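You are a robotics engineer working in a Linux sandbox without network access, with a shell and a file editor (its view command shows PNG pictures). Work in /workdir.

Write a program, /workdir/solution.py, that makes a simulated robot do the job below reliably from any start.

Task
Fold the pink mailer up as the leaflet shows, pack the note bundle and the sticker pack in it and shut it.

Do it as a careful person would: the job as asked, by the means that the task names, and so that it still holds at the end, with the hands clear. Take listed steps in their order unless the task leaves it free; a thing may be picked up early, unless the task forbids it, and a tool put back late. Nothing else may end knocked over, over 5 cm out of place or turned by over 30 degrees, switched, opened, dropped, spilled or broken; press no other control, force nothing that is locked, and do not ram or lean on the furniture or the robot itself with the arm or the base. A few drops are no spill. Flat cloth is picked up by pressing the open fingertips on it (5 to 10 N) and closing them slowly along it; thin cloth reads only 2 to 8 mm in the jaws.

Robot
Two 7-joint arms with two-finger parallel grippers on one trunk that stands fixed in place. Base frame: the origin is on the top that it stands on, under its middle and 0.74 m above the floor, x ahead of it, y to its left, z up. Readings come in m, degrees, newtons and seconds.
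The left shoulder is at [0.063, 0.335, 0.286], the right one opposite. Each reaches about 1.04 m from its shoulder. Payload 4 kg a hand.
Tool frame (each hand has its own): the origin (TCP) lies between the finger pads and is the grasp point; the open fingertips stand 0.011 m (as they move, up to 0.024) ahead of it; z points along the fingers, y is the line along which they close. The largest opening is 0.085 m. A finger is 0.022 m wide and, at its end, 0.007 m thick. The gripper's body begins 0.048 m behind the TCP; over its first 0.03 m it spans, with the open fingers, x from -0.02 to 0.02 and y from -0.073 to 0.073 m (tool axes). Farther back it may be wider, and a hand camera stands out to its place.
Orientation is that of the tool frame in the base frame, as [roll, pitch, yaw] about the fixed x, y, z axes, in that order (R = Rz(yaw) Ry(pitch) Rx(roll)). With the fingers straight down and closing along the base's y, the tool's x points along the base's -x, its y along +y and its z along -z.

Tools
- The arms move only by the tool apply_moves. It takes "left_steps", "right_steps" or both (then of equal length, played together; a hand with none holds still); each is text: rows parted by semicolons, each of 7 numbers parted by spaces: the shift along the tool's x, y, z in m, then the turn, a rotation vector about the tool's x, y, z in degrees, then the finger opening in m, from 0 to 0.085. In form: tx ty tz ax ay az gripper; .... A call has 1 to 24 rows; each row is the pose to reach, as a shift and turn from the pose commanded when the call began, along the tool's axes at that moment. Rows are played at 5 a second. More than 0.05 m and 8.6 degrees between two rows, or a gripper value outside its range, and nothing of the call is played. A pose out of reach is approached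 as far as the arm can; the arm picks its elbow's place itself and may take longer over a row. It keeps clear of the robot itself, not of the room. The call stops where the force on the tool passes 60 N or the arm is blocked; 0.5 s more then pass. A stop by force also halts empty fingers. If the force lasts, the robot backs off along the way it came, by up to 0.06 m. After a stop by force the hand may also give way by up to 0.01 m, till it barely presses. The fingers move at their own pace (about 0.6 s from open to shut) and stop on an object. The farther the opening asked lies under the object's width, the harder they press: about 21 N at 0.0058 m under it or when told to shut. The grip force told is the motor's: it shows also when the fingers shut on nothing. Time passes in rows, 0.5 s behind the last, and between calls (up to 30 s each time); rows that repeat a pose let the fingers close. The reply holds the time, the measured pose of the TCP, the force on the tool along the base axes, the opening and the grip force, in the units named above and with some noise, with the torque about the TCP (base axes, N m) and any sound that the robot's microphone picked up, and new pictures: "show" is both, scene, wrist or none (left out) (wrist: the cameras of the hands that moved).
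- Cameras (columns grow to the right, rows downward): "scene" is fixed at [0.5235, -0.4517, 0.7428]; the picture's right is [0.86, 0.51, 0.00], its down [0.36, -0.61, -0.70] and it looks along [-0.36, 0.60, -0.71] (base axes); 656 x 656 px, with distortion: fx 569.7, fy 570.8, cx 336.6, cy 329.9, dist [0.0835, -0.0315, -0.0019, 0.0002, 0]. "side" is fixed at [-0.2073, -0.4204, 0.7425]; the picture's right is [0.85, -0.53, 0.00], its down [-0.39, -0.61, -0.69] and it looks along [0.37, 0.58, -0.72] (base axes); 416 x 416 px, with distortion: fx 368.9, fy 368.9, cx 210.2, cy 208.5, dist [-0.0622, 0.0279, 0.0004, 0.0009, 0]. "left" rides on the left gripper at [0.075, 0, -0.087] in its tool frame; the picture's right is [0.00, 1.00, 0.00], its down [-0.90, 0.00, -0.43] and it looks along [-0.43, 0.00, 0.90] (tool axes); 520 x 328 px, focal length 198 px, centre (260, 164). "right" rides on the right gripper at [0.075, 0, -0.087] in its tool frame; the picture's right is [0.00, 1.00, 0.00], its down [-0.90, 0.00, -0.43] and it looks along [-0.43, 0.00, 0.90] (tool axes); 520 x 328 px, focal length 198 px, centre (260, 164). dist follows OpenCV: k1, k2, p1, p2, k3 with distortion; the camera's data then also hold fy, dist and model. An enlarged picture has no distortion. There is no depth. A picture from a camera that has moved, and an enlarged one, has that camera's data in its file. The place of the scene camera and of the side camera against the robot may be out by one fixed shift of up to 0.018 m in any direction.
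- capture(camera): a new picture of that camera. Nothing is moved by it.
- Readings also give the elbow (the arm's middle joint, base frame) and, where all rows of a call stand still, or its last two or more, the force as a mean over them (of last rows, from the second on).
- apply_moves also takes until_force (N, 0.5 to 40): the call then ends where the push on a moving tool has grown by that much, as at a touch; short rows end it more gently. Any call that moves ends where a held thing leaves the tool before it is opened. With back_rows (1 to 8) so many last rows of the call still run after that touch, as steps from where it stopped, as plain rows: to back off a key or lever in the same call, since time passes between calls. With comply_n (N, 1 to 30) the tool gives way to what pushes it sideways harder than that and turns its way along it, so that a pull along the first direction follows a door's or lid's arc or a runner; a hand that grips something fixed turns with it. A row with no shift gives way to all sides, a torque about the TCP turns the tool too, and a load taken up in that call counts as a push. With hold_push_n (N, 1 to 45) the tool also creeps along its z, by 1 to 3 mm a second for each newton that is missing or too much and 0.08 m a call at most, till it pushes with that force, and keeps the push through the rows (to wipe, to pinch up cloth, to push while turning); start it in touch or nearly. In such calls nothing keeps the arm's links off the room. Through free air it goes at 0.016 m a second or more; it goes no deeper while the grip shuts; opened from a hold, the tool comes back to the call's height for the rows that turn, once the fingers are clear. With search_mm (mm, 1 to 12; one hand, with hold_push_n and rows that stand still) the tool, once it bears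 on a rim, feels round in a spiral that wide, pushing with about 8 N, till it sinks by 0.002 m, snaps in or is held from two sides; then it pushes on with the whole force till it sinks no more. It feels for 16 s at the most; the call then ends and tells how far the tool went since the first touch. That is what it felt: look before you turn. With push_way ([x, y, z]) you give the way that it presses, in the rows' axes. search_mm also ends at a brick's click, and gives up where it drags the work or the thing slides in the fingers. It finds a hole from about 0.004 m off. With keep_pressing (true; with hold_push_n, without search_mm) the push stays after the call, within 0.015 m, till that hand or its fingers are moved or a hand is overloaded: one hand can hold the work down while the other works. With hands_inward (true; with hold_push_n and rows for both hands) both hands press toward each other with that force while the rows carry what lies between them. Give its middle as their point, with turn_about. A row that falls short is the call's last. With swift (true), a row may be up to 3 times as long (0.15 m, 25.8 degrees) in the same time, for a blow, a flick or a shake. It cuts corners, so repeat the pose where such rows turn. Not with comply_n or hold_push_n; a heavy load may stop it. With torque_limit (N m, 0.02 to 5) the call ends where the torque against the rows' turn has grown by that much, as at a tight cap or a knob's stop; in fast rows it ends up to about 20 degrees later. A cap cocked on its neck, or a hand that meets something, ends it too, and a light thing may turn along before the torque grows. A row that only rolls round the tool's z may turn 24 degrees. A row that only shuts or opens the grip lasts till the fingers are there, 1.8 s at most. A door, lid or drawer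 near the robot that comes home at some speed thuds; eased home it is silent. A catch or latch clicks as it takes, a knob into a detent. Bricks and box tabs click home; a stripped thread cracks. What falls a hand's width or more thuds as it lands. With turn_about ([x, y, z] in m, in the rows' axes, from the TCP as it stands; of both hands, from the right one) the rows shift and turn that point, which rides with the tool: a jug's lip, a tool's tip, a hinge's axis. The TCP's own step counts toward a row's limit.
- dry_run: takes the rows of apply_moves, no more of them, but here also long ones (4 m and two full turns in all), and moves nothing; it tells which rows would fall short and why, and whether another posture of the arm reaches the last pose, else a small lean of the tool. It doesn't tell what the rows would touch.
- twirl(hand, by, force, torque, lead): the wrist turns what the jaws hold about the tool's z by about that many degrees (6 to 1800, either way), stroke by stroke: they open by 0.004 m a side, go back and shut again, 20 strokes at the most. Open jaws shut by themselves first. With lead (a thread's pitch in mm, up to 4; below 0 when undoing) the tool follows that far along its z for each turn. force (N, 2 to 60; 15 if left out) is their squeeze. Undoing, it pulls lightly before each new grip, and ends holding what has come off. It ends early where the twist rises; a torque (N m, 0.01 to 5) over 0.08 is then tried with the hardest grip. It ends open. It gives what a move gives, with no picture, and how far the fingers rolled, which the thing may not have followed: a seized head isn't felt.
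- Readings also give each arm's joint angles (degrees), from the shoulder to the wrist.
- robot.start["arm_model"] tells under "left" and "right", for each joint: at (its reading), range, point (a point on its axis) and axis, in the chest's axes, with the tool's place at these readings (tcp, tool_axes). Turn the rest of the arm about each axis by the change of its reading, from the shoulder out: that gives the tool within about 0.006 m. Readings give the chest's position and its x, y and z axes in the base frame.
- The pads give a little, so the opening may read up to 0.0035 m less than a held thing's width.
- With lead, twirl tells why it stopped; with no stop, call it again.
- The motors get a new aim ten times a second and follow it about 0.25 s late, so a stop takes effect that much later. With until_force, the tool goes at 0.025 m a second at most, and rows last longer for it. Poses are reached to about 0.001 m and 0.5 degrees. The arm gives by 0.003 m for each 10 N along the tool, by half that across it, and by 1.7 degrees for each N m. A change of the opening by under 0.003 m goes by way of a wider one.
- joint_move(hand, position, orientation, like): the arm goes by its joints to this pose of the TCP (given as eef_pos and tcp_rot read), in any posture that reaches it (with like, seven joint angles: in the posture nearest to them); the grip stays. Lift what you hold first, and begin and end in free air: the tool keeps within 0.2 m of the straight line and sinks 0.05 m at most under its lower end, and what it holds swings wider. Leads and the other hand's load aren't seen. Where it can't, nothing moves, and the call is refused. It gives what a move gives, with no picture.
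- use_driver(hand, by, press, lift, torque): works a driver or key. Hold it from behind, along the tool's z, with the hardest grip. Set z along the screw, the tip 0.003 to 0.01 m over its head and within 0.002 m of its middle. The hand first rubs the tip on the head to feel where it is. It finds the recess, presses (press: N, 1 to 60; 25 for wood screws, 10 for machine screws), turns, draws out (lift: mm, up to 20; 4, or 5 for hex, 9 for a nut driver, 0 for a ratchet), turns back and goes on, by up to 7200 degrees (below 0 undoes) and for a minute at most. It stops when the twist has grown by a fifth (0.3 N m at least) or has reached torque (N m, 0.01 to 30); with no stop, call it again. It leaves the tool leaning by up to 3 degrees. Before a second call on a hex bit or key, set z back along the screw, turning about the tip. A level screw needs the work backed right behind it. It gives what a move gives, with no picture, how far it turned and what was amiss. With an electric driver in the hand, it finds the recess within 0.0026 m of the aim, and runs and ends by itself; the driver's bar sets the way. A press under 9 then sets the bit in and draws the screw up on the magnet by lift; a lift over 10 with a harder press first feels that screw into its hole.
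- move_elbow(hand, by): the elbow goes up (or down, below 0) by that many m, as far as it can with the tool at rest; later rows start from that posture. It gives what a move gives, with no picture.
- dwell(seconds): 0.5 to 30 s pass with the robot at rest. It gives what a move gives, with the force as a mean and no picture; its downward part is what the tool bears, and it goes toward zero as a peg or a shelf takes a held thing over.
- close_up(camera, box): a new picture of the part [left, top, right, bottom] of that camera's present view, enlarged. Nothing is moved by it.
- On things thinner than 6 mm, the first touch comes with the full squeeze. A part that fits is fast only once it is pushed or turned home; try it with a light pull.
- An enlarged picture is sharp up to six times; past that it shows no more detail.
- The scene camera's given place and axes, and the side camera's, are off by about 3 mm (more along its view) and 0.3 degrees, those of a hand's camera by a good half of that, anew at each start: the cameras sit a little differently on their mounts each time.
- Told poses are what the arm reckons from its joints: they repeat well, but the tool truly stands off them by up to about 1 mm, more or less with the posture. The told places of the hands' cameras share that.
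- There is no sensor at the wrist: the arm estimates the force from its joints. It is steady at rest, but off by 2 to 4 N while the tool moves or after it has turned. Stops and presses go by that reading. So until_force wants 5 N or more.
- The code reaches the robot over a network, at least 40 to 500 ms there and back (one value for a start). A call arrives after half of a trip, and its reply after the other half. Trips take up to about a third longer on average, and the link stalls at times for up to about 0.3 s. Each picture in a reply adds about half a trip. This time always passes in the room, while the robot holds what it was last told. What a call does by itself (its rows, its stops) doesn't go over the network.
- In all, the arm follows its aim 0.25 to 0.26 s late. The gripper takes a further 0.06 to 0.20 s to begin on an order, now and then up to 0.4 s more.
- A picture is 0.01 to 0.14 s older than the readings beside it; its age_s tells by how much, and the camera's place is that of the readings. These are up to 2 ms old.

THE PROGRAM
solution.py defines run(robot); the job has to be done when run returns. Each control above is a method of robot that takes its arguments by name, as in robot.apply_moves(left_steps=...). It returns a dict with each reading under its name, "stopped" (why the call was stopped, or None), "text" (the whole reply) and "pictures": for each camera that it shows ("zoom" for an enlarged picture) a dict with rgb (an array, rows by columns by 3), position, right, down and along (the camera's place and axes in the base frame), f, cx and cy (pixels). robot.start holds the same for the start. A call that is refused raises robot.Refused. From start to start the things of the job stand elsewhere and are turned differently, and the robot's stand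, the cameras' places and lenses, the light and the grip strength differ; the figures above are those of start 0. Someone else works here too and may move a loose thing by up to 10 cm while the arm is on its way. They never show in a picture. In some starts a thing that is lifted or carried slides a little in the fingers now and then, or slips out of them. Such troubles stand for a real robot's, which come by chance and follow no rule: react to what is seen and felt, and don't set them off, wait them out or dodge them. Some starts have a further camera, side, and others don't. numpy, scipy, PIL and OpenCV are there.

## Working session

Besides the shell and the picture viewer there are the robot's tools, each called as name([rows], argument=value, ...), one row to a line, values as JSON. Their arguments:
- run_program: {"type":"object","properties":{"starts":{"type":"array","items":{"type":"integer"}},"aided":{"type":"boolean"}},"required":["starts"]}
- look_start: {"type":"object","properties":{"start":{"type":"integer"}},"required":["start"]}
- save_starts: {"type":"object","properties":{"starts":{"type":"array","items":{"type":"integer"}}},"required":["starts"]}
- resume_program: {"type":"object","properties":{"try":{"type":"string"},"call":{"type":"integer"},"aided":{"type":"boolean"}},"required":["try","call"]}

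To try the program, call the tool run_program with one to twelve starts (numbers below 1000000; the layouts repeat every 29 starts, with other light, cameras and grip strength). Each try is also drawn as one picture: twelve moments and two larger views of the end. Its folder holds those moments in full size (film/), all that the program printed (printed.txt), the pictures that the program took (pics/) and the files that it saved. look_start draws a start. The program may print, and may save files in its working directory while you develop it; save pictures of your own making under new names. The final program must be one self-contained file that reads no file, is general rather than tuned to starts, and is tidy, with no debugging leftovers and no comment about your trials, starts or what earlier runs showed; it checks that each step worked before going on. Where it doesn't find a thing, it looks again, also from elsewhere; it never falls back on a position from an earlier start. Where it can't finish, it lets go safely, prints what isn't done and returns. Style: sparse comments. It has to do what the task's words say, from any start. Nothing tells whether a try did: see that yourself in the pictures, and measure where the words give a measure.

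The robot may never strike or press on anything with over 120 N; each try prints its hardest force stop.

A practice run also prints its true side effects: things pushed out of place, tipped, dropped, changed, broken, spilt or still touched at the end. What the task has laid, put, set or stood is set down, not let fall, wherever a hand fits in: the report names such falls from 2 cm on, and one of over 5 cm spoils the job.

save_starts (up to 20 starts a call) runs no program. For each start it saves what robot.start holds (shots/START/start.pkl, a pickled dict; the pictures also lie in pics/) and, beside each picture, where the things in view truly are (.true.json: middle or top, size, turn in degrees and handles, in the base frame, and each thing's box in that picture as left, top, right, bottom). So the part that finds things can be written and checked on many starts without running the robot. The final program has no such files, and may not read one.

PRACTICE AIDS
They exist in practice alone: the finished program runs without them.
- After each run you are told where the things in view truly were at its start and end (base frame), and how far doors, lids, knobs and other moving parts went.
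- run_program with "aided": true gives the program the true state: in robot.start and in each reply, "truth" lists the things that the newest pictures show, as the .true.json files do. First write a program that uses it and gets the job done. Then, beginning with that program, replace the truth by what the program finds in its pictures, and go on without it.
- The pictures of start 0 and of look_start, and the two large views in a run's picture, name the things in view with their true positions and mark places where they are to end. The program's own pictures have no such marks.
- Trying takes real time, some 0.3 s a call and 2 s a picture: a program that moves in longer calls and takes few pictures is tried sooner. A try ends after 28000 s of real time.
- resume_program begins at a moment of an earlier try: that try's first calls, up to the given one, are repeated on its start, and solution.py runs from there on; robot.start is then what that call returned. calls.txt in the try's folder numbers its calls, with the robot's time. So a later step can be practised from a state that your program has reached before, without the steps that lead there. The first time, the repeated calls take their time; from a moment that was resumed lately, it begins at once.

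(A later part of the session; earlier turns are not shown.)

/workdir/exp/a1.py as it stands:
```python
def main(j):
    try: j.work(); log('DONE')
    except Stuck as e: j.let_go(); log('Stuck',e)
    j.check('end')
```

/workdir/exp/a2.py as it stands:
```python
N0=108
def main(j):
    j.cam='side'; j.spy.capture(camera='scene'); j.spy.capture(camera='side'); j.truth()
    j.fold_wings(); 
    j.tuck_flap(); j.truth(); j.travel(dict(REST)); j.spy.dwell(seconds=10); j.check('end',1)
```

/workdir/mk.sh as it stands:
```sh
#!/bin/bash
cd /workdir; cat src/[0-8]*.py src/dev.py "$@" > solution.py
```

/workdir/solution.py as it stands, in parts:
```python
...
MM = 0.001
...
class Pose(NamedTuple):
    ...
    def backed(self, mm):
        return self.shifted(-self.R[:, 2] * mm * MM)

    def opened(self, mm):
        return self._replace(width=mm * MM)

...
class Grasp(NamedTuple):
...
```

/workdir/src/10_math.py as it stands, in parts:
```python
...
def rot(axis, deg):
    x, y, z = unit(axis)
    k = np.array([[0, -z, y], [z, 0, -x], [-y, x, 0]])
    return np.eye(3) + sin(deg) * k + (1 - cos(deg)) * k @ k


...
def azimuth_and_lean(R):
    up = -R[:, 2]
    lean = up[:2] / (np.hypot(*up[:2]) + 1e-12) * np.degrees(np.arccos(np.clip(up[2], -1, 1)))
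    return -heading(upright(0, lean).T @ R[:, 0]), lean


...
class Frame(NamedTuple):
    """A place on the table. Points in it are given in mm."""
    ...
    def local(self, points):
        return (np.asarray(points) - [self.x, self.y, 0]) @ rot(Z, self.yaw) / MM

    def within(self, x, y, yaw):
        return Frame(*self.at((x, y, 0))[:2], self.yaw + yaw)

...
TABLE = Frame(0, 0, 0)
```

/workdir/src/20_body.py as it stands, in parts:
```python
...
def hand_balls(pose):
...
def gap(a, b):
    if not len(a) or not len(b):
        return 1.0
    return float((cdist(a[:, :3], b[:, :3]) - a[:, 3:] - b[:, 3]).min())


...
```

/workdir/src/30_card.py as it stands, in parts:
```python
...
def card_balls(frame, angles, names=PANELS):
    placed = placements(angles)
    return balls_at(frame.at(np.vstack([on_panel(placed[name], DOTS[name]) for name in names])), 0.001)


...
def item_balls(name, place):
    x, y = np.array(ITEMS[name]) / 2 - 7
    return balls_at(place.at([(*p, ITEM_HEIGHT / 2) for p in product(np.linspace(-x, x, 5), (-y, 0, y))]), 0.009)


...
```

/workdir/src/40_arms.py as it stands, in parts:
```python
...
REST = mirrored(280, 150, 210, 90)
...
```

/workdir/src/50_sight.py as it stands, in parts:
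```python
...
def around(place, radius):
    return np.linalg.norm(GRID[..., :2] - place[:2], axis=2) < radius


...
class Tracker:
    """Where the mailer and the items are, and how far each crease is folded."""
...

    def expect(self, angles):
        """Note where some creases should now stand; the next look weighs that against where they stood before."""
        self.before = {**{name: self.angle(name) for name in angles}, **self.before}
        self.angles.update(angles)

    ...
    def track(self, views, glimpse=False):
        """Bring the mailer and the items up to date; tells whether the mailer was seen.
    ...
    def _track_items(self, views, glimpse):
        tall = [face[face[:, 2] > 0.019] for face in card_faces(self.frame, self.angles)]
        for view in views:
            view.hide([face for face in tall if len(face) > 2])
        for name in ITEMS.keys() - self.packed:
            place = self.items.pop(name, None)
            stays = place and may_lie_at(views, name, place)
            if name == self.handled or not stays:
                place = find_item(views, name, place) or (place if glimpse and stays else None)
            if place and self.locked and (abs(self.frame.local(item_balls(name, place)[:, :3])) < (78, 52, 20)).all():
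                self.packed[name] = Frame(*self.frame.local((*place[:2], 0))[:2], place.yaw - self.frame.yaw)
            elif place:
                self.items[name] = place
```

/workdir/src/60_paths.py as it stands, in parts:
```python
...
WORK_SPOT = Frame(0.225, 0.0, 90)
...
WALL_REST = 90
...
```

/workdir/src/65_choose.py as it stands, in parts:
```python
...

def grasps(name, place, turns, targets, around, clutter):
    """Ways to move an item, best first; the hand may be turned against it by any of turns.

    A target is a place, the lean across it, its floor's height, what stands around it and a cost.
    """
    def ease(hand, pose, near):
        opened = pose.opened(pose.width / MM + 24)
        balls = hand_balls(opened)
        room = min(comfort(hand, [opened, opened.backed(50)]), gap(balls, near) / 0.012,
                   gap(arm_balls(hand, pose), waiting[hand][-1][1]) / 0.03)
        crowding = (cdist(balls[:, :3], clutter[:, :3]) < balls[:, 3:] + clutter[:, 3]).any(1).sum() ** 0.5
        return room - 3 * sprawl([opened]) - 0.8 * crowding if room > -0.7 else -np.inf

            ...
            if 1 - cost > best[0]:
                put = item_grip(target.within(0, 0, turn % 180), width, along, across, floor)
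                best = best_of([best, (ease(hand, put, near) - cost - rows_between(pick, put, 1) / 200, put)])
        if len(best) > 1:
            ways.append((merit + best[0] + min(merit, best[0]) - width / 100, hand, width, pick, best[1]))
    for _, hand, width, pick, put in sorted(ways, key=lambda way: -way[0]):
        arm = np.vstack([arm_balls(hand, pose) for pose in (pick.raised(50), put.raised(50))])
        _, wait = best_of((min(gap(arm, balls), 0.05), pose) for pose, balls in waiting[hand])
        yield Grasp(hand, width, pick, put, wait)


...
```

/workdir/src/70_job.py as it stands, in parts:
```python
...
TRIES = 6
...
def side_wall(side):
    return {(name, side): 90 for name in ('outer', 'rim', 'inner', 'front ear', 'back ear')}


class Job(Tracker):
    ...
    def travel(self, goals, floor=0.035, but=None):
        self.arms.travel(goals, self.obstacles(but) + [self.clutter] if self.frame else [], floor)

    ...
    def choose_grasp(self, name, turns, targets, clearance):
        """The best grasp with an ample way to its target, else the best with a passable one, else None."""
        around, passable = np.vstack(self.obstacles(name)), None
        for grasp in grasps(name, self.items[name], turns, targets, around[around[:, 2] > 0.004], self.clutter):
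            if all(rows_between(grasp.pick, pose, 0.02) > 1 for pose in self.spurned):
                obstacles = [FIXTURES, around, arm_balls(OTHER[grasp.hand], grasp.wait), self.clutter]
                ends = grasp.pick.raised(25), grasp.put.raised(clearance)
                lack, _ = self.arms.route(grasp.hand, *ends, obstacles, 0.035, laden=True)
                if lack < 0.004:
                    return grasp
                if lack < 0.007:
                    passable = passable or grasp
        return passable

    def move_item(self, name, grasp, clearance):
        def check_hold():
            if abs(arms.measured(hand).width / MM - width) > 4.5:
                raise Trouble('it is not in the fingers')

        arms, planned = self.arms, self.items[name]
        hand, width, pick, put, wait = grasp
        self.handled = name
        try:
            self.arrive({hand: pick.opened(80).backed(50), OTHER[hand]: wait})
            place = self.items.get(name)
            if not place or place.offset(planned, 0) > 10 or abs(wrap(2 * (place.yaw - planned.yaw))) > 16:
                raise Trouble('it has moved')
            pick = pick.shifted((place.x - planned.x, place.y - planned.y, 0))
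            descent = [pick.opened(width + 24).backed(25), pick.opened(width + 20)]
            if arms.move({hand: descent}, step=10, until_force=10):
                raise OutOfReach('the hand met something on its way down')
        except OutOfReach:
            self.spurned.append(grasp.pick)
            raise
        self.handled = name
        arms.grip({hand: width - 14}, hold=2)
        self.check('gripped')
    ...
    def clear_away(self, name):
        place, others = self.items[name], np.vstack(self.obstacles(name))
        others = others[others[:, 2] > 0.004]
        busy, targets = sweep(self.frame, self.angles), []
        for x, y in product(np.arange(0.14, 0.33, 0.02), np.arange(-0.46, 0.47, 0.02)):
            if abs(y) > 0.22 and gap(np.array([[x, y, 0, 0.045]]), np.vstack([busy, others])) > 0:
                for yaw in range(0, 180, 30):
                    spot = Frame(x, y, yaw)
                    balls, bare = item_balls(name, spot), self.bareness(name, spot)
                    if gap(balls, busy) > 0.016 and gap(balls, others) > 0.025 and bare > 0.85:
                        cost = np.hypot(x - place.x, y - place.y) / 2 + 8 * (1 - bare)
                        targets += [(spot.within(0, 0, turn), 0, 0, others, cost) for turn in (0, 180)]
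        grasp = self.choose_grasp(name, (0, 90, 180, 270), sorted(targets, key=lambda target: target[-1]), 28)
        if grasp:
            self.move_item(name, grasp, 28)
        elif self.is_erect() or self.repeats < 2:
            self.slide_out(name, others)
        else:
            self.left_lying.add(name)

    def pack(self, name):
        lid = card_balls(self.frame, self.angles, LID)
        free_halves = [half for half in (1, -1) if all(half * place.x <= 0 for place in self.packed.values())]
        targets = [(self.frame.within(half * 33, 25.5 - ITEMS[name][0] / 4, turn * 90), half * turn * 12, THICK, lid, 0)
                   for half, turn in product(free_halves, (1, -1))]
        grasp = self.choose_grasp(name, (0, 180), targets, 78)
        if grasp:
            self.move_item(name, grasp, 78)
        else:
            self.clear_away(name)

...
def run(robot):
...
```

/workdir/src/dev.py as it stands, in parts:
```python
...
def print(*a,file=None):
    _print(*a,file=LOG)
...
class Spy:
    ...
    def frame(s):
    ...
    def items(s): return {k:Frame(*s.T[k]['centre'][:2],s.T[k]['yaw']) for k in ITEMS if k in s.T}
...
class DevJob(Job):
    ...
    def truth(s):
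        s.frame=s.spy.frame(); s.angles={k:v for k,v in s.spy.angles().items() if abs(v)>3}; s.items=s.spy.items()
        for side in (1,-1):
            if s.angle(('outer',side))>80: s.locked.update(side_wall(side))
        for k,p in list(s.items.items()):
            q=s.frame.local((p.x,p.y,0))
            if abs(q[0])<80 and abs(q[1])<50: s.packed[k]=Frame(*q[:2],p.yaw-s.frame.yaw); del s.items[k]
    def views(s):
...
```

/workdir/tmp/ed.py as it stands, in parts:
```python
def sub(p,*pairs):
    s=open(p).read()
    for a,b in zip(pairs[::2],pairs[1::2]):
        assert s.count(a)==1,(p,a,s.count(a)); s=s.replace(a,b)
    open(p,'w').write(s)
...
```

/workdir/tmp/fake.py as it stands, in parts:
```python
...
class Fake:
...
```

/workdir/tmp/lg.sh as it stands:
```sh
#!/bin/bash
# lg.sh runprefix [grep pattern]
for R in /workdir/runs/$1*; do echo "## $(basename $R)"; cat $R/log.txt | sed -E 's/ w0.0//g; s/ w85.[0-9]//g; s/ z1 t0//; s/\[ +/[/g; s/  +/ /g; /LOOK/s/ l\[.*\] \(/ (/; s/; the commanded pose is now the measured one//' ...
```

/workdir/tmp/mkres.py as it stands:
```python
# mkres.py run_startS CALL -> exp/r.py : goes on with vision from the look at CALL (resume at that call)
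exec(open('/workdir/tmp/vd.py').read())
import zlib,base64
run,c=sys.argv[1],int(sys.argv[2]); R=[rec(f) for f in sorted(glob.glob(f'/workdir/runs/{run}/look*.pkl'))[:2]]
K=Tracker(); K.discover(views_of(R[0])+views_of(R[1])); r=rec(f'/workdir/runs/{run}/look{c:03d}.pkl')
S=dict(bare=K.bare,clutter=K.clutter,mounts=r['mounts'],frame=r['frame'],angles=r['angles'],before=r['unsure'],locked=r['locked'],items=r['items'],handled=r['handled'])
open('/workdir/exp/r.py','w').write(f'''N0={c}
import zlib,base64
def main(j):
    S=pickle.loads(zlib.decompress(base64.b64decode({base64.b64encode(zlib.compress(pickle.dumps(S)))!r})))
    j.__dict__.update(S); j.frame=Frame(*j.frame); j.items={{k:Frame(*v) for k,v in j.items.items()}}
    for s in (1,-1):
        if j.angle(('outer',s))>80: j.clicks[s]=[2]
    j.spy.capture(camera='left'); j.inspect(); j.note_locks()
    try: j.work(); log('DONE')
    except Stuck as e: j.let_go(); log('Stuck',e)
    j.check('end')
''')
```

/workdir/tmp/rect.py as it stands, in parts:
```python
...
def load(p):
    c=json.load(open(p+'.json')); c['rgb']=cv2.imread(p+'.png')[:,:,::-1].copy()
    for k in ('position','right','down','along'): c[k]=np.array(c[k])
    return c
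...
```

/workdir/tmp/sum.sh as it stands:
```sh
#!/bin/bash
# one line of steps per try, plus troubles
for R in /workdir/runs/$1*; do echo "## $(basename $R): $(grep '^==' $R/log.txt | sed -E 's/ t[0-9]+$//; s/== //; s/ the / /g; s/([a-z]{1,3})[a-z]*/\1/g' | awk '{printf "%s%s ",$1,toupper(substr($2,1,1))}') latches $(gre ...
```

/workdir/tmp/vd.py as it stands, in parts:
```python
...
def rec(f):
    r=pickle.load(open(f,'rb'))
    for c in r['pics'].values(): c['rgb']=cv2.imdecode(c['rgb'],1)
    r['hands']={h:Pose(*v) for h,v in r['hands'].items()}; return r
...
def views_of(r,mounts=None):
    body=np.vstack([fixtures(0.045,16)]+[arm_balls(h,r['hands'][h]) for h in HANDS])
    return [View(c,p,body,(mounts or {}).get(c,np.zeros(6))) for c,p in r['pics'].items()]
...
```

```bash
cd /workdir/tmp && cat > t20.py <<'E'
exec(open('/workdir/tmp/vd.py').read())
from multiprocessing import Pool
cv2.setNumThreads(1)
def one(run):
    o=[]
    for f in sorted(glob.glob(run+'/look*.pkl')):
        r=pickle.load(open(f,'rb'))
        if 'T' not in r or not r.get('handled') or 'inspect' not in r['tag'] or len(r['locked'])<10: continue
        r=rec(f); K=Tracker(); K.mounts=r['mounts']; K.frame=Frame(*r['frame']); K.angles=dict(r['angles']); K.locked=r['locked']; K.items={k:Frame(*v) for k,v in r['items'].items()}; n=K.handled=r['handled']; K.packed={k:TABLE for k in r['packed']}
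        K.track(views_of(r,K.mounts))
        if n not in K.packed: continue
        p=K.frame.within(*K.packed[n]); B=K.frame.local(item_balls(n,p)[:,:3]); T=Frame(*r['tframe']).local(item_balls(n,Frame(*r['titems'][n]))[:,:3])
        o.append((run.split('/')[-1],n[0],*[v for b in (B,T) for v in (abs(b[:,0]).min(),abs(b[:,0]).max(),b[:,1].min())]))
    return o
R=sum(Pool(8).map(one,sorted(glob.glob('/workdir/runs/0[678]*'))),[])
for k in 'ns':
    A=np.array([r[2:] for r in R if r[1]==k]); print(k,len(A)); print(np.percentile(A,[0,5,50,95,100],axis=0).round(1))
for r in R:
    if r[2]<12 or r[3]>56 or r[4]<-37: print(r[:2],np.round(r[2:]))
E
nproc; time python3 t20.py
```

```text
2
n 41
[[ 11.1  48.2 -34.   11.4  47.7 -36. ]
 [ 12.9  48.9 -33.6  11.8  48.1 -35.1]
 [ 14.7  50.8 -30.1  14.   50.1 -32.5]
 [ 16.2  52.9 -28.2  15.5  52.1 -30.5]
 [ 17.   53.5 -27.8  16.3  52.8 -30.3]]
s 41
[[ 14.9  45.2 -22.6  13.7  45.8 -25.7]
 [ 15.   46.1 -21.8  15.   46.1 -23.6]
 [ 17.1  48.4 -19.   16.7  47.9 -20.5]
 [ 19.1  51.3 -17.4  19.   51.  -18. ]
 [ 19.7  52.8 -17.1  19.6  52.1 -17.7]]
('061_start66', 'n') [ 11.  51. -31.  13.  50. -32.]
real	1m17.083s
user	2m0.028s
sys	0m3.256s
```

```bash
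cd /workdir && cp -r src src_bak_0940 && cp solution.py old/solution_084.py && grep -n "class Grasp" -B2 -A8 src/*.py && cat tmp/ed.py && cat > /tmp/e.py <<'E'
import sys; sys.path.insert(0,'/workdir/tmp')
from ed import *
sub('/workdir/src/50_sight.py',
'''            if place and self.locked and (abs(self.frame.local(item_balls(name, place)[:, :3])) < (78, 52, 20)).all():
                self.packed[name] = Frame(*self.frame.local((*place[:2], 0))[:2], place.yaw - self.frame.yaw)
            elif place:
                self.items[name] = place
''','''            if place:
                self.items[name] = place
                if self.is_inside(name) and self.leaves_room(name):
                    self.note_packed(name)
''',
'''    def expect(self, angles):
''','''    def extent(self, name):
        return self.frame.local(item_balls(name, self.items[name])[:, :3]).T[:2]

    def is_inside(self, name):
        x, y = np.abs(self.extent(name))
        return bool(self.locked) and x.max() < 78 and y.max() < 52

    def leaves_room(self, name):
        """Whether an item in the box leaves room for the wings, the flap and an item still to come."""
        x, y = self.extent(name)
        return np.abs(x).max() < 65 and y.min() > -39 and (bool(self.packed) or max(x.min(), -x.max()) > 8)

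    def note_packed(self, name):
        self.packed[name] = np.sign(self.extent(name)[0].mean())
        del self.items[name]

    def expect(self, angles):
''')
sub('/workdir/src/65_choose.py',
'def grasps(name, place, turns, targets, around, clutter):','def grasps(name, place, turns, spare, targets, around, clutter):',
'''    """Ways to move an item, best first; the hand may be turned against it by any of turns.
''','''    """Ways to move an item, best first; the hand is turned against it by one of turns and opens spare mm wider.
''',
'pose.width / MM + 24)','pose.width / MM + spare)',
'Grasp(hand, width, pick, put, wait)','Grasp(hand, width, spare, pick, put, wait)')
sub('/workdir/src/70_job.py',
'''        for grasp in grasps(name, self.items[name], turns, targets, around[around[:, 2] > 0.004], self.clutter):
''','''        spare = 16 if self.is_inside(name) else 24
        for grasp in grasps(name, self.items[name], turns, spare, targets, around[around[:, 2] > 0.004], self.clutter):
''',
'''        hand, width, pick, put, wait = grasp
''','''        hand, width, spare, pick, put, wait = grasp
        over = 55 if self.is_inside(name) else 25
''',
'pick.opened(80).backed(50)','pick.opened(80).backed(over + 25)',
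'[pick.opened(width + 24).backed(25), pick.opened(width + 20)]','[pick.opened(width + spare).backed(over), pick.opened(width + spare - 4)]',
'''        free_halves = [half for half in (1, -1) if all(half * place.x <= 0 for place in self.packed.values())]
''','''        free_halves = [half for half in (1, -1) if half not in self.packed.values()]
''',
'''        if grasp:
            self.move_item(name, grasp, 78)
''','''        if self.is_inside(name) and (not grasp or self.repeats == TRIES - 1):
            self.note_packed(name)
        elif grasp:
            self.move_item(name, grasp, 78)
''')
sub('/workdir/src/dev.py',"s.packed[k]=Frame(*q[:2],p.yaw-s.frame.yaw)","s.packed[k]=np.sign(q[0])")
E
python3 /tmp/e.py; grep -n "packed" src/*.py | cut -c1-140
```

```text
src/60_paths.py-153-
src/60_paths.py-154-
src/60_paths.py:155:class Grasp(NamedTuple):
src/60_paths.py-156-    hand: str
src/60_paths.py-157-    width: float
src/60_paths.py-158-    pick: Pose
src/60_paths.py-159-    put: Pose
src/60_paths.py-160-    wait: Pose
src/60_paths.py-161-
src/60_paths.py-162-
src/60_paths.py-163-def item_grip(place, width, along, across, floor=0):
def sub(p,*pairs):
    s=open(p).read()
    for a,b in zip(pairs[::2],pairs[1::2]):
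        assert s.count(a)==1,(p,a,s.count(a)); s=s.replace(a,b)
    open(p,'w').write(s)
def cut(p,a,b,new):
    s=open(p).read(); i=s.index(a); j=s.index(b,i) if b else len(s); open(p,'w').write(s[:i]+new+s[j:])
src/50_sight.py:305:        self.packed = {}
src/50_sight.py:319:        return [name for name in ITEMS if name not in self.items and name not in self.packed]
src/50_sight.py:331:        return np.abs(x).max() < 65 and y.min() > -39 and (bool(self.packed) or max(x.min(), -x.max()) > 8)
src/50_sight.py:333:    def note_packed(self, name):
src/50_sight.py:334:        self.packed[name] = np.sign(self.extent(name)[0].mean())
src/50_sight.py:410:        for name in ITEMS.keys() - self.packed:
src/50_sight.py:418:                    self.note_packed(name)
src/70_job.py:43:            yield 'pack the ' + name, name in self.packed, partial(self.pack, name)
src/70_job.py:385:        free_halves = [half for half in (1, -1) if half not in self.packed.values()]
src/70_job.py:390:            self.note_packed(name)
src/70_job.py:459:        print('The mailer is folded, packed and shut.')
src/dev.py:61:            if abs(q[0])<80 and abs(q[1])<50: s.packed[k]=np.sign(q[0]); del s.items[k]
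src/dev.py:64:        rec=dict(tag='/'.join(f.function for f in __import__('inspect').stack(0)[1:5]),call=s.call,frame=s.frame and tuple(s.f
src/dev.py:73:        I=' '.join(k[0]+('in' if k in s.packed else str(E(s.items[k],TI[k],180).round().astype(int)) if k in s.items else 'LOS
```

```bash
cd /workdir && python3 - <<'E'
import sys; sys.path.insert(0,'/workdir/tmp')
from ed import *
sub('/workdir/src/60_paths.py','''    width: float
    pick: Pose''','''    width: float
    spare: float
    pick: Pose''')
E
cd tmp && cat > t21.py <<'E'
exec(open('/workdir/tmp/vd.py').read())
ERECT={'front':WALL_REST,'back':WALL_REST,'lid':-28,'flap':20,**side_wall(1),**side_wall(-1)}
frame,items,bare,clutter=pickle.load(open('disc19.pkl','rb'))
N,S='note bundle','sticker pack'
for name,q in ((N,(17,9,90)),(N,(0,4,90)),(N,(-20,4,100)),(N,(20,4,70)),(N,(33,-8,90)),(N,(-33,-8,90)),(N,(45,-8,90)),(N,(52,4,90)),(N,(20,0,55)),(N,(20,0,40)),(N,(10,0,0)),(S,(-33,-22,90)),(S,(-54,10,90)),(S,(-20,-20,60))):
    j=Job(Fake(19)); j.check=lambda *a:0; j.arms._right_elbow=lambda h:0; j.travel(REST,0.2); j.bare=bare; j.clutter=clutter; j.items={name:WORK_SPOT.within(*q)}
    j.frame=WORK_SPOT; j.angles=dict(ERECT); j.locked=set(ERECT); 
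    if name==S: j.packed={N:1}
    print(name[0],q,j.is_inside(name),j.leaves_room(name),end=': ')
    def mv(name,g,c):
        C=card_balls(j.frame,j.angles); C=C[C[:,2]>0.004]; az,l=azimuth_and_lean(rot(Z,-WORK_SPOT.yaw)@g.pick.R)
        print('GRASP',g.hand,'az %.0f'%az,l.round(),'gap',[round(1e3*gap(hand_balls(p),C)) for p in (g.pick.opened(80).backed(80),g.pick.opened(g.width+g.spare).backed(55),g.pick.opened(g.width+g.spare-4),g.put.opened(g.width+7))],'put',WORK_SPOT.local(g.put.tip).round(),end=' ')
    j.move_item=mv
    try: j.pack(name)
    except Trouble as e: print(e,end='')
    print(j.packed)
E
python3 t21.py
```

```text
n (17, 9, 90) True False: GRASP left az -90 [-9.  0.] gap [43, 36, 11, 4] put [33.  4. 10.] {}
n (0, 4, 90) True False: GRASP left az -90 [-0. -0.] gap [48, 38, 17, 4] put [33.  4. 10.] {}
n (-20, 4, 100) True False: GRASP right az 100 [ 11. -10.] gap [46, 36, 11, 5] put [-33.   4.  12.] {}
n (20, 4, 70) True False: GRASP left az -110 [-13.  -8.] gap [46, 34, 15, 5] put [33.  4. 12.] {}
n (33, -8, 90) True False: GRASP left az -90 [-9.  0.] gap [46, 22, -2, 4] put [33.  4. 10.] {}
n (-33, -8, 90) True False: GRASP right az -90 [ 9. -0.] gap [46, 22, -2, 4] put [-33.   4.  10.] {}
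n (45, -8, 90) True False: GRASP left az -90 [ -0. -12.] gap [34, 5, -7, 5] put [33.  4. 12.] {}
n (52, 4, 90) True False: GRASP left az -90 [  5. -12.] gap [34, 4, -9, 5] put [-33.   4.  12.] {}
n (20, 0, 55) True False: GRASP left az -125 [-4.  3.] gap [33, 24, 10, 4] put [33.  4. 10.] {}
n (20, 0, 40) True False: GRASP left az -140 [-0. -0.] gap [32, 23, 3, 4] put [33.  4. 10.] {}
n (10, 0, 0) True False: GRASP left az 0 [-12.  -5.] gap [32, 11, -7, 5] put [33.  4. 12.] {}
s (-33, -22, 90) True False: GRASP right az -90 [ 9. -0.] gap [42, 23, -1, 5] put [-33.  11.   9.] {'note bundle': 1}
s (-54, 10, 90) True False: GRASP right az -90 [-0. -0.] gap [36, 4, -8, 5] put [-33.  11.   9.] {'note bundle': 1}
s (-20, -20, 60) True False: GRASP right az -120 [15. 16.] gap [22, 22, 11, 5] put [-33.  11.  13.] {'note bundle': 1}
```

```bash
cd /workdir && ./mk.sh exp/a1.py && python3 -c "import ast;ast.parse(open('solution.py').read())"
```

```text
(no output)
```

run_program(starts=[208,74], aided=true)

```text
start 208: the program ran to its end; ended at 591 s after 266 calls; force stops 0; side effects: none; picture: runs/085_start208/film.png
truly, at the start (base frame, m): pink mailer middle [0.177, 0.057, 0.001], turned 119.0 degrees; note bundle middle [0.065, -0.195, 0.009], turned -158.0 degrees; pink mailer inside top [0.174, 0.055, 0.002], turned 119.0 degrees; sticker pack middle [0.259, 0.275, 0.009], turned -1.0 degrees; pink mailer left front ear middle [0.302, 0.003, 0.001], turned to -0.0 degrees (shut 90.0, open 0.0); pink mailer left inner wall middle [0.263, -0.096, 0.001], turned to 0.0 degrees (shut 90.0, open 0.0); pink mailer left wall top middle [0.248, -0.07, 0.001], turned to 0.0 degrees (shut 90.0, open 0.0); pink mailer left outer wall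 middle [0.233, -0.043, 0.001], turned to -0.0 degrees (shut 90.0, open 0.0); pink mailer front wall middle [0.251, 0.098, 0.001], turned to 0.0 degrees (shut 90.0, open 0.0); pink mailer left back ear middle [0.158, -0.077, 0.001], turned to 0.0 degrees (shut 90.0, open 0.0); pink mailer right front ear middle [0.197, 0.192, 0.001], turned to -0.0 degrees (shut 90.0, open 0.0); pink mailer back wall middle [0.103, 0.016, 0.001], turned to -0.0 degrees (shut 90.0, open 0.0); pink mailer left lid wing middle [0.077, -0.112, 0.001], turned to 0.0 degrees (shut 90.0, open 0.0); pink mailer right outer wall middle [0.122, 0.157, 0.001], turned to -0.0 degrees (shut 90.0, open 0.0)
truly, at the end (base frame, m): pink mailer middle [0.205, 0.003, 0.001], turned 90.0 degrees; note bundle middle [0.204, -0.033, 0.011], turned -179.0 degrees; pink mailer inside top [0.201, 0.003, 0.002], turned 90.0 degrees; sticker pack middle [0.198, 0.035, 0.011], turned -1.0 degrees; pink mailer right wall top middle [0.205, 0.087, 0.058], turned to 91.8 degrees (shut 90.0, open 0.0); pink mailer left wall top middle [0.206, -0.08, 0.058], turned to 93.3 degrees (shut 90.0, open 0.0); pink mailer right front ear middle [0.238, 0.087, 0.029], turned to 89.5 degrees (shut 90.0, open 0.0); pink mailer left front ear middle [0.239, -0.08, 0.029], turned to 89.5 degrees (shut 90.0, open 0.0); pink mailer right lid wing middle [0.207, 0.082, 0.036], turned to 87.7 degrees (shut 90.0, open 0.0); pink mailer left lid wing middle [0.207, -0.075, 0.036], turned to 88.1 degrees (shut 90.0, open 0.0); pink mailer right outer wall middle [0.205, 0.089, 0.03], turned to 89.6 degrees (shut 90.0, open 0.0); pink mailer left outer wall middle [0.206, -0.083, 0.03], turned to 89.6 degrees (shut 90.0, open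 0.0); pink mailer right inner wall middle [0.205, 0.085, 0.03], turned to 88.6 degrees (shut 90.0, open 0.0); pink mailer left inner wall middle [0.206, -0.078, 0.03], turned to 86.7 degrees (shut 90.0, open 0.0); pink mailer right back ear middle [0.174, 0.087, 0.027], turned to 89.5 degrees (shut 90.0, open 0.0); pink mailer left back ear middle [0.175, -0.08, 0.027], turned to 89.5 degrees (shut 90.0, open 0.0)
truly, parts that move: pink mailer left front ear turns from 90 (shut) to 0 (open) degrees: -0 at the start, -25.3 to 154.9 on the way, 89.5 at the end; pink mailer left inner wall turns from 90 (shut) to 0 (open) degrees: 0 at the start, 0 to 135.5 on the way, 86.7 at the end; pink mailer left wall top turns from 90 (shut) to 0 (open) degrees: 0 at the start, 0 to 95 on the way, 93.3 at the end; pink mailer left outer wall turns from 90 (shut) to 0 (open) degrees: -0 at the start, -0 to 90.6 on the way, 89.6 at the end; pink mailer front wall turns from 90 (shut) to 0 (open) degrees: 0 at the start, 0 to 148.1 on the way, 86.9 at the end; pink mailer left back ear turns from 90 (shut) to 0 (open) degrees: 0 at the start, -25.1 to 156 on the way, 89.5 at the end; pink mailer right front ear turns from 90 (shut) to 0 (open) degrees: -0 at the start, -25.3 to 152.9 on the way, 89.5 at the end; pink mailer back wall turns from 90 (shut) to 0 (open) degrees: -0 at the start, -0 to 148 on the way, 91.3 at the end

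start 74: the program ran to its end; ended at 654 s after 287 calls; force stops 0; side effects: none; picture: runs/085_start74/film.png
truly, at the start (base frame, m): pink mailer middle [0.128, -0.114, 0.001], turned -101.0 degrees; note bundle middle [0.21, 0.207, 0.009], turned 96.0 degrees; pink mailer inside top [0.132, -0.115, 0.002], turned -101.0 degrees; sticker pack middle [0.234, -0.424, 0.009], turned -81.0 degrees; leaflet middle [0.504, -0.172, 0.133], turned -92.0 degrees; pink mailer left lid wing middle [0.314, -0.051, 0.001], turned to 0.0 degrees (shut 90.0, open 0.0); pink mailer left back ear middle [0.23, -0.025, 0.001], turned to 0.0 degrees (shut 90.0, open 0.0); pink mailer tuck flap middle [0.371, -0.163, 0.001], turned to -0.0 degrees (shut 90.0, open 0.0); pink mailer lid middle [0.293, -0.147, 0.001], turned to -0.0 degrees (shut 90.0, open 0.0); pink mailer back wall middle [0.211, -0.131, 0.001], turned to -0.0 degrees (shut 90.0, open 0.0); pink mailer left wall top middle [0.157, 0.028, 0.001], turned to 0.0 degrees (shut 90.0, open 0.0); pink mailer left inner wall middle [0.162, 0.058, 0.001], turned to 0.0 degrees (shut 90.0, open 0.0); pink mailer left outer wall middle [0.15, -0.002, 0.001], turned to -0.0 degrees (shut 90.0, open 0.0); pink mailer right lid wing middle [0.275, -0.244, 0.001], turned to 0.0 degrees (shut 90.0, open 0.0); pink mailer right back ear middle [0.188, -0.236, 0.001], turned to 0.0 degrees (shut 90.0, open 0.0); pink mailer left front ear middle [0.068, 0.008, 0.001], turned to -0.0 degrees (shut 90.0, open 0.0)
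truly, at the end (base frame, m): pink mailer middle [0.208, -0.004, 0.001], turned 91.0 degrees; note bundle middle [0.202, 0.033, 0.011], turned -179.0 degrees; pink mailer inside top [0.204, -0.004, 0.002], turned 91.0 degrees; sticker pack middle [0.202, -0.039, 0.011], turned -174.0 degrees; pink mailer left wall top middle [0.209, -0.088, 0.058], turned to 92.5 degrees (shut 90.0, open 0.0); pink mailer right wall top middle [0.207, 0.08, 0.058], turned to 94.4 degrees (shut 90.0, open 0.0); pink mailer left front ear middle [0.242, -0.087, 0.03], turned to 89.5 degrees (shut 90.0, open 0.0); pink mailer right front ear middle [0.24, 0.08, 0.03], turned to 89.5 degrees (shut 90.0, open 0.0); pink mailer left lid wing middle [0.21, -0.082, 0.036], turned to 88.5 degrees (shut 90.0, open 0.0); pink mailer right lid wing middle [0.208, 0.074, 0.036], turned to 87.7 degrees (shut 90.0, open 0.0); pink mailer left outer wall middle [0.209, -0.09, 0.03], turned to 89.5 degrees (shut 90.0, open 0.0); pink mailer left inner wall middle [0.208, -0.085, 0.03], turned to 87.2 degrees (shut 90.0, open 0.0); pink mailer right outer wall middle [0.207, 0.082, 0.03], turned to 89.6 degrees (shut 90.0, open 0.0); pink mailer right inner wall middle [0.207, 0.077, 0.03], turned to 86.1 degrees (shut 90.0, open 0.0); pink mailer left back ear middle [0.178, -0.088, 0.027], turned to 89.5 degrees (shut 90.0, open 0.0); pink mailer right back ear middle [0.176, 0.079, 0.027], turned to 89.5 degrees (shut 90.0, open 0.0)
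truly, parts that move: pink mailer left lid wing turns from 90 (shut) to 0 (open) degrees: 0 at the start, -1.4 to 90.9 on the way, 88.5 at the end; pink mailer left back ear turns from 90 (shut) to 0 (open) degrees: 0 at the start, -26.5 to 154.3 on the way, 89.5 at the end; pink mailer tuck flap turns from 90 (shut) to 0 (open) degrees: -0 at the start, -0 to 110.6 on the way, 89.9 at the end; pink mailer lid turns from 90 (shut) to 0 (open) degrees: -0 at the start, -60.9 to 89.5 on the way, 89.5 at the end; pink mailer back wall turns from 90 (shut) to 0 (open) degrees: -0 at the start, -0 to 148.5 on the way, 91.3 at the end; pink mailer left wall top turns from 90 (shut) to 0 (open) degrees: 0 at the start, 0 to 94.1 on the way, 92.5 at the end; pink mailer left inner wall turns from 90 (shut) to 0 (open) degrees: 0 at the start, 0 to 133.4 on the way, 87.2 at the end; pink mailer left outer wall turns from 90 (shut) to 0 (open) degrees: -0 at the start, -0 to 90.6 on the way, 89.5 at the end
```

```bash
cd /workdir; tmp/sum.sh 085; W=200 tmp/lg.sh 085 'pack|left the tool.*|gripped|carried|down' | grep -v '>>' | cut -c1-150 | tail -40; grep -n -E '^(1[6-9][0-9]|2[0-3][0-9])\b' runs/084_start208/calls.txt | cut -c1-130 | sed -n 35,65p
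```

```text
## 085_start208: finF movS raiF briB raiB briM folI folI locR locL pacN pacS lowL tucI  latches 3
DONE
## 085_start74: finF movN finN turB raiF briB raiB briM folI folI locR locL pacN pacS lowL tucI  latches 3
22 SEE (128 -114 -101) [0.9 -0.1 -0. ] 0.96 nLOST s[1 -1 -2]
DONE
## 085_start208
== move the sticker pack out of the way t20
17 gripped t51 l[361 -304 260] F[-4 -1 1] J3=22 r[151 -178 6] F[-1 0 0] w43.7 (177 57 119.0) 
19 carried t55 l[361 -304 260] F[-2 -1 0] J3=22 r[279 -203 35] F[1 0 -1] w43.7 (177 57 118.9) 
20 down t57 l[361 -304 260] F[-2 0 0] J3=22 r[280 -204 6] F[-1 -1 3] w43.7 (177 57 118.9) 
51 carried t131 l[69 276 240] F[2 0 2] r[-28 -56 26] F[0 -1 1] w2.0 J3=22 (194 70 -14.7) front=90 fe-=-11 fe+=-11
89 carried t225 l[28 -56 26] F[-1 -2 1] w2.0 r[-322 -105 240] F[0 0 0] (225 2 90.0) back=77 front=90 be-=-11 fe-=-11 lid=-31 be+=-11 fe+=-11
== pack the note bundle t439
198 gripped t455 l[-197 155 8] F[0 -1 -1] w48.8 r[-322 -110 240] F[1 0 1] (222 3 89.5) back=90 lid=-32 flap=20
200 carried t459 l[-32 4 93] F[-1 1 -1] w48.8 J3=-21 r[-322 -110 240] F[1 1 0] (222 3 89.4) back=90 front=87 lid=-32
201 down t464 l[-32 4 15] F[2 0 6] w48.8 J3=-22 r[-322 -110 240] F[1 1 1] (222 3 89.4) back=90 front=87
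== pack the sticker pack t471
214 gripped t487 l[517 -43 261] F[2 -1 -1] r[400 6 6] F[0 -1 0] w44.1 (222 3 89.4) back=90 front=87 lid=-32 flap=20
217 carried t494 l[517 -43 261] F[1 -1 -1] r[34 9 89] F[-1 0 -1] w44.1 J3=-20 (222 3 89.4) back=90 front=87 lid=-32 flap=20
218 down t498 l[517 -43 261] F[2 0 -1] r[34 11 12] F[1 0 6] w43.7 (222 3 89.4) back=90 front=87 lid=-32
## 085_start74
16 gripped t36 l[-328 17 8] F[1 -1 0] w48.8 J3=-22 r[162 238 241] F[1 -2 -2] (128 -114 -101.3) 
18 carried t40 l[-540 86 35] F[0 -1 0] w48.8 r[162 238 241] F[0 -2 -2] (128 -114 -101.4) 
19 down t42 l[-542 87 8] F[-1 1 5] w48.8 r[162 238 241] F[0 -2 -2] (128 -114 -101.4) 
71 carried t166 l[29 -56 26] F[0 0 0] w2.0 r[229 -342 240] F[0 -1 -1] (196 69 -14.9) front=90 fe-=-9 fe+=-9
107 carried t260 l[30 -56 27] F[0 0 1] w2.0 r[-321 -102 240] F[-2 2 -2] (226 0 90.3) back=77 front=90 be-=-12 fe-=-9 lid=-31 be+=-12 fe+=-9
== pack the note bundle t488
218 gripped t505 l[401 -89 7] F[1 0 2] w49.2 r[-318 -112 240] F[-2 0 0] w84.8 (223 -1 89.0) 
220 carried t510 l[33 3 90] F[1 1 0] w49.2 r[-318 -111 240] F[-2 1 0] w84.8 (223 -1 89.1) back=91 front=86 lid=-31 flap=20
221 down t514 l[33 3 14] F[-1 0 6] w49.2 r[-317 -112 240] F[-2 2 -1] w84.8 (223 -1 89.0) back=91 front=86 lid=-31
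== pack the sticker pack t525
235 gripped t543 l[-423 -20 12] F[-1 -1 -1] w44.8 r[-517 -58 261] F[0 2 -1] w84.8 (223 -1 88.8) back=91 front=86 lid=-31
238 carried t550 l[-34 9 93] F[0 -2 1] w44.8 r[-517 -58 261] F[0 2 0] w84.8 (223 -1 88.8) back=91 front=86 lid=-31 flap=20
239 down t555 l[-34 10 20] F[1 -1 0] w44.8 r[-517 -56 261] F[0 3 0] w84.8 (223 -1 89.0) back=91 front=86 lid=-31
194:194 445.0 s apply_moves
195:195 449.9 s apply_moves
196:196 450.8 s apply_moves
197:197 452.4 s apply_moves
198:198 454.7 s apply_moves
199:199 457.1 s apply_moves
200:200 459.4 s apply_moves
201:201 461.3 s apply_moves
202:202 462.3 s apply_moves
203:203 465.6 s apply_moves
204:204 465.9 s capture
205:205 466.1 s capture
206:206 466.5 s capture
207:207 471.5 s apply_moves
208:208 471.7 s capture
209:209 472.2 s capture
210:210 472.6 s capture
211:211 477.0 s apply_moves
212:212 478.7 s apply_moves
213:213 480.2 s apply_moves
214:214 483.0 s apply_moves
215:215 485.3 s apply_moves
216:216 488.7 s apply_moves
217:217 490.2 s joint_move
218:218 490.4 s capture
219:219 490.8 s capture
220:220 491.1 s capture
221:221 496.6 s apply_moves
222:222 496.9 s capture
223:223 497.3 s capture
224:224 497.6 s capture
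```

```bash
cd /workdir && ls runs/085_start208/look1[89]*; grep -n 'capture\|apply' runs/085_start208/calls.txt | sed -n 180,192p | cut -c1-60
```

```text
runs/085_start208/look188.pkl
runs/085_start208/look193.pkl
196:196 447.9 s capture
197:197 453.2 s apply_moves
198:198 454.9 s apply_moves
199:199 456.5 s apply_moves
200:200 459.3 s apply_moves
201:201 463.6 s apply_moves
202:202 465.5 s apply_moves
203:203 467.8 s apply_moves
204:204 471.2 s apply_moves
205:205 471.4 s capture
206:206 471.7 s capture
207:207 472.2 s capture
208:208 478.0 s apply_moves
```

```bash
cd /workdir && python3 tmp/mkres.py 085_start208 188 && cp exp/r.py exp/r188.py && sed -i 's/^N0=188/N0=203/' exp/r.py && ./mk.sh exp/r.py
```

```text
(no output)
```

resume_program(try="084_start208", call=203, aided=true)

```text
start 208: the program ran to its end; ended at 744 s after 150 calls; force stops 0; side effects: none; picture: runs/086_start208/film.png
truly, at the start (base frame, m): pink mailer middle [0.177, 0.057, 0.001], turned 119.0 degrees; note bundle middle [0.065, -0.195, 0.009], turned -158.0 degrees; pink mailer inside top [0.174, 0.055, 0.002], turned 119.0 degrees; sticker pack middle [0.259, 0.275, 0.009], turned -1.0 degrees; pink mailer left front ear middle [0.302, 0.003, 0.001], turned to -0.0 degrees (shut 90.0, open 0.0); pink mailer left inner wall middle [0.263, -0.096, 0.001], turned to 0.0 degrees (shut 90.0, open 0.0); pink mailer left wall top middle [0.248, -0.07, 0.001], turned to 0.0 degrees (shut 90.0, open 0.0); pink mailer left outer wall middle [0.233, -0.043, 0.001], turned to -0.0 degrees (shut 90.0, open 0.0); pink mailer front wall middle [0.251, 0.098, 0.001], turned to 0.0 degrees (shut 90.0, open 0.0); pink mailer left back ear middle [0.158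, -0.077, 0.001], turned to 0.0 degrees (shut 90.0, open 0.0); pink mailer right front ear middle [0.197, 0.192, 0.001], turned to -0.0 degrees (shut 90.0, open 0.0); pink mailer back wall middle [0.103, 0.016, 0.001], turned to -0.0 degrees (shut 90.0, open 0.0); pink mailer left lid wing middle [0.077, -0.112, 0.001], turned to 0.0 degrees (shut 90.0, open 0.0); pink mailer right outer wall middle [0.122, 0.157, 0.001], turned to -0.0 degrees (shut 90.0, open 0.0)
truly, at the end (base frame, m): pink mailer middle [0.207, -0.002, 0.001], turned 92.0 degrees; note bundle middle [0.204, 0.033, 0.011], turned -180.0 degrees; pink mailer inside top [0.203, -0.002, 0.002], turned 92.0 degrees; sticker pack middle [0.197, -0.034, 0.011], turned 1.0 degrees; pink mailer left wall top middle [0.21, -0.086, 0.058], turned to 88.8 degrees (shut 90.0, open 0.0); pink mailer right wall top middle [0.204, 0.082, 0.058], turned to 95.0 degrees (shut 90.0, open 0.0); pink mailer left front ear middle [0.241, -0.084, 0.028], turned to 89.5 degrees (shut 90.0, open 0.0); pink mailer right front ear middle [0.236, 0.083, 0.028], turned to 89.5 degrees (shut 90.0, open 0.0); pink mailer left lid wing middle [0.211, -0.08, 0.035], turned to 88.4 degrees (shut 90.0, open 0.0); pink mailer left outer wall middle [0.21, -0.088, 0.03], turned to 89.5 degrees (shut 90.0, open 0.0); pink mailer right lid wing middle [0.206, 0.076, 0.035], turned to 87.7 degrees (shut 90.0, open 0.0); pink mailer left inner wall middle [0.21, -0.083, 0.03], turned to 91.0 degrees (shut 90.0, open 0.0); pink mailer right outer wall middle [0.204, 0.084, 0.03], turned to 89.6 degrees (shut 90.0, open 0.0); pink mailer right inner wall middle [0.204, 0.079, 0.03], turned to 85.5 degrees (shut 90.0, open 0.0); pink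 mailer left back ear middle [0.179, -0.087, 0.027], turned to 89.5 degrees (shut 90.0, open 0.0); pink mailer right back ear middle [0.173, 0.081, 0.027], turned to 89.5 degrees (shut 90.0, open 0.0)
truly, parts that move: pink mailer left front ear turns from 90 (shut) to 0 (open) degrees: -0 at the start, -24.4 to 155.9 on the way, 89.5 at the end; pink mailer left inner wall turns from 90 (shut) to 0 (open) degrees: 0 at the start, 0 to 134.6 on the way, 91 at the end; pink mailer left wall top turns from 90 (shut) to 0 (open) degrees: 0 at the start, 0 to 90.3 on the way, 88.8 at the end; pink mailer left outer wall turns from 90 (shut) to 0 (open) degrees: -0 at the start, -0.2 to 90.6 on the way, 89.5 at the end; pink mailer front wall turns from 90 (shut) to 0 (open) degrees: 0 at the start, 0 to 147.8 on the way, 89.1 at the end; pink mailer left back ear turns from 90 (shut) to 0 (open) degrees: 0 at the start, -25.2 to 155.6 on the way, 89.5 at the end; pink mailer right front ear turns from 90 (shut) to 0 (open) degrees: -0 at the start, -24.4 to 152.7 on the way, 89.5 at the end; pink mailer back wall turns from 90 (shut) to 0 (open) degrees: -0 at the start, -0 to 148 on the way, 91.2 at the end
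```

```bash
cd /workdir; W=170 tmp/lg.sh 086 | head -60
```

```text
## 086_start208
205 SEE (223 4 88) [1.5 0.5 0.5] 0.98 *r-=55(89) n[-1 -2 0] s[26 -3 -5]
== pack the note bundle t467
209 SEE (223 4 88) [1.6 2.3 0. ] 0.94 n[0 -2 1] s[26 -3 -5]
214 gripped t480 l[-203 151 8] F[0 -1 0] w49.1 J3=-24 r[-319 -118 239] F[1 0 0] (223 4 87.9) back=91 lid=-32 flap=20
 >> 13 ['heard: thud', 'stopped in row 10 (left hand): the held thing left the tool']
While trying to pack the note bundle: a move was stopped: stopped in row 10 (left hand): the held thing left the tool.
 >> 16 joint_move left 0 J3 -15->-4 
219 SEE (223 4 88) [1.5 0.1 0.4] 0.95 n[1 -3 0] s[26 -3 -5]
== pack the note bundle t492
 >> 21 joint_move right 0 J3 16->16 
224 SEE (223 4 88) [1.9 3.1 0.3] 0.82 n[0 -3 0] s[26 -3 -5]
229 gripped t508 l[-163 53 13] F[0 -1 1] w50.3 J3=-24 r[-320 -119 240] F[1 0 1] (223 4 88.0) back=91 front=88 lid=-32 flap=20
231 carried t512 l[13 14 94] F[0 1 1] w50.3 J3=-25 r[-325 -148 240] F[1 1 0] (232 24 81.4) back=91 front=88 lid=-32
232 down t516 l[9 8 17] F[2 1 7] w49.9 J3=-24 r[-339 -131 240] F[0 0 1] (227 28 85.3) back=91 front=88
235 SEE (227 28 85) [1.4 1.5 0.3] 0.97 n[2 -1 -1] s[26 -3 -5]
== bring the mailer between the hands t524
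 >> 37 move_elbow left 0.018 J3 -35->-18 
 >> 38 joint_move right 0 J3 14->14 
241 SEE (227 28 85) [0.7 -0.1 -0.2] 0.92 
245 grip t539 l[-28 -56 26] F[2 -1 0] w2.0 r[-339 -130 239] F[1 1 0] (226 28 85.7) back=91 front=90
246 carried t541 l[-28 -56 26] F[3 0 -1] w2.0 r[-318 -106 239] F[2 0 0] (225 -2 90.0) back=91 front=90
 >> 47 joint_move left 0 J3 19->5 
250 SEE (225 -2 90) [1.2 1.2 0. ] 0.98 n[1 -1 0] s[26 -3 -5]
== pack the note bundle t551
 >> 52 joint_move right 0 J3 12->12 
255 SEE (225 -2 90) [1.8 1.2 -0.1] 0.88 n[2 -2 0] s[26 -3 -5]
260 gripped t566 l[12 11 6] F[-2 0 1] w49.9 r[-319 -105 239] F[2 1 1] (225 -2 90.0) back=91 front=90
262 carried t569 l[34 5 87] F[-1 1 -1] w49.9 r[-318 -105 239] F[2 0 1] (225 -2 90.0) back=91 front=90 lid=-32 flap=20
263 down t573 l[35 5 9] F[0 0 0] w49.9 r[-319 -105 239] F[1 0 0] (225 -2 90.0) back=91 front=90 lid=-32
266 SEE (225 -2 90) [1.6 1. 0.2] 0.98 nin s[26 -3 -5]
== pack the sticker pack t580
 >> 68 joint_move left 0 J3 22->22 
271 SEE (225 -2 90) [-0.1 0.3 -0.2] 0.92 nin s[-2 -1 0]
While trying to pack the sticker pack: it has moved.
276 SEE (225 -2 90) [1.6 1.2 0.2] 0.98 
== pack the sticker pack t597
 >> 78 joint_move left 0 J3 42->7 
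281 SEE (225 -2 90) [-0.8 0.5 -0.3] 0.91 nin s[-2 0 0]
286 gripped t612 l[522 -45 260] F[0 0 -1] r[420 57 11] F[1 0 0] w44.9 (225 -2 90.0) back=91 front=90 lid=-32 flap=20
290 carried t623 l[522 -45 260] F[-1 -1 0] r[-32 14 89] F[-1 -1 -2] w30.0 J3=-27 (225 -2 90.0) back=91 front=90 lid=-32 flap=20
While trying to pack the sticker pack: it is not in the fingers.
292 SEE (225 -2 90) [1.4 1.3 0.1] 0.98 nin s[-2 0 -1]
== pack the sticker pack t628
 >> 94 joint_move left 0 J3 24->24 
297 SEE (225 -2 90) [0.6 0.7 -0.3] 0.93 nin s[-1 0 -1]
302 gripped t643 l[522 -45 260] F[0 -1 1] J3=24 r[258 23 5] F[2 1 1] w43.7 (225 -2 90.0) back=91 front=90 lid=-32 flap=20
304 carried t647 l[522 -45 260] F[0 0 -1] J3=24 r[-32 11 87] F[0 1 0] w43.3 J3=-29 (225 -2 90.0) back=91 front=90 lid=-32 flap=20
 >> 102 ["stopped in row 16 (right hand): the force on the tool changed by as much as was asked; the commanded pose now lies on the row's line, as far along as the tool g
305 down t651 l[522 -45 260] F[0 0 0] J3=24 r[-31 12 14] F[1 0 0] w43.3 J3=-25 (225 -2 90.0) back=91 front=90 lid=-32
308 SEE (225 -2 90) [1.3 1.1 0.3] 0.97 nin sin
== lower the lid with its wings inside t658
312 SEE (225 -2 90) [1.6 0.5 0. ] 0.94 
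316 astride t666 l[108 102 119] F[0 1 0] w23.8 r[-107 101 121] F[3 -1 1] w25.0 J3=-22 (225 -2 90.0) lid=-32 flap=20
 >> 114 ['stopped in row 6 (right hand): the held thing left the tool']
318 upright t674 l[108 46 127] F[0 2 3] w2.0 r[-105 46 127] F[2 -1 1] w2.0 (225 -2 90.3) lid=6 flap=20
319 lowered t679 l[76 -17 85] F[-1 0 2] w2.0 r[-77 -15 87] F[2 -2 3] w2.0 J3=-36 (203 0 90.7) w-=91 lid=45 w+=92 flap=9
323 top t688 l[76 -17 85] F[-1 0 1] w2.0 r[-25 25 136] F[2 2 2] w69.8 (202 0 90.0) back=91 front=90 w-=88 lid=44 w+=92 flap=12
325 out t692 l[151 -42 117] F[-2 0 1] w28.1 r[-25 25 136] F[2 0 1] w69.8 (202 -0 90.7) back=91 w-=88 lid=44 w+=88 flap=15
327 pressed t699 l[151 -41 117] F[-2 1 0] w28.1 r[-24 -1 68] F[2 0 2] w70.6 (207 -1 92.1) back=91 front=90 w-=89 lid=88 w+=89 flap=16
```

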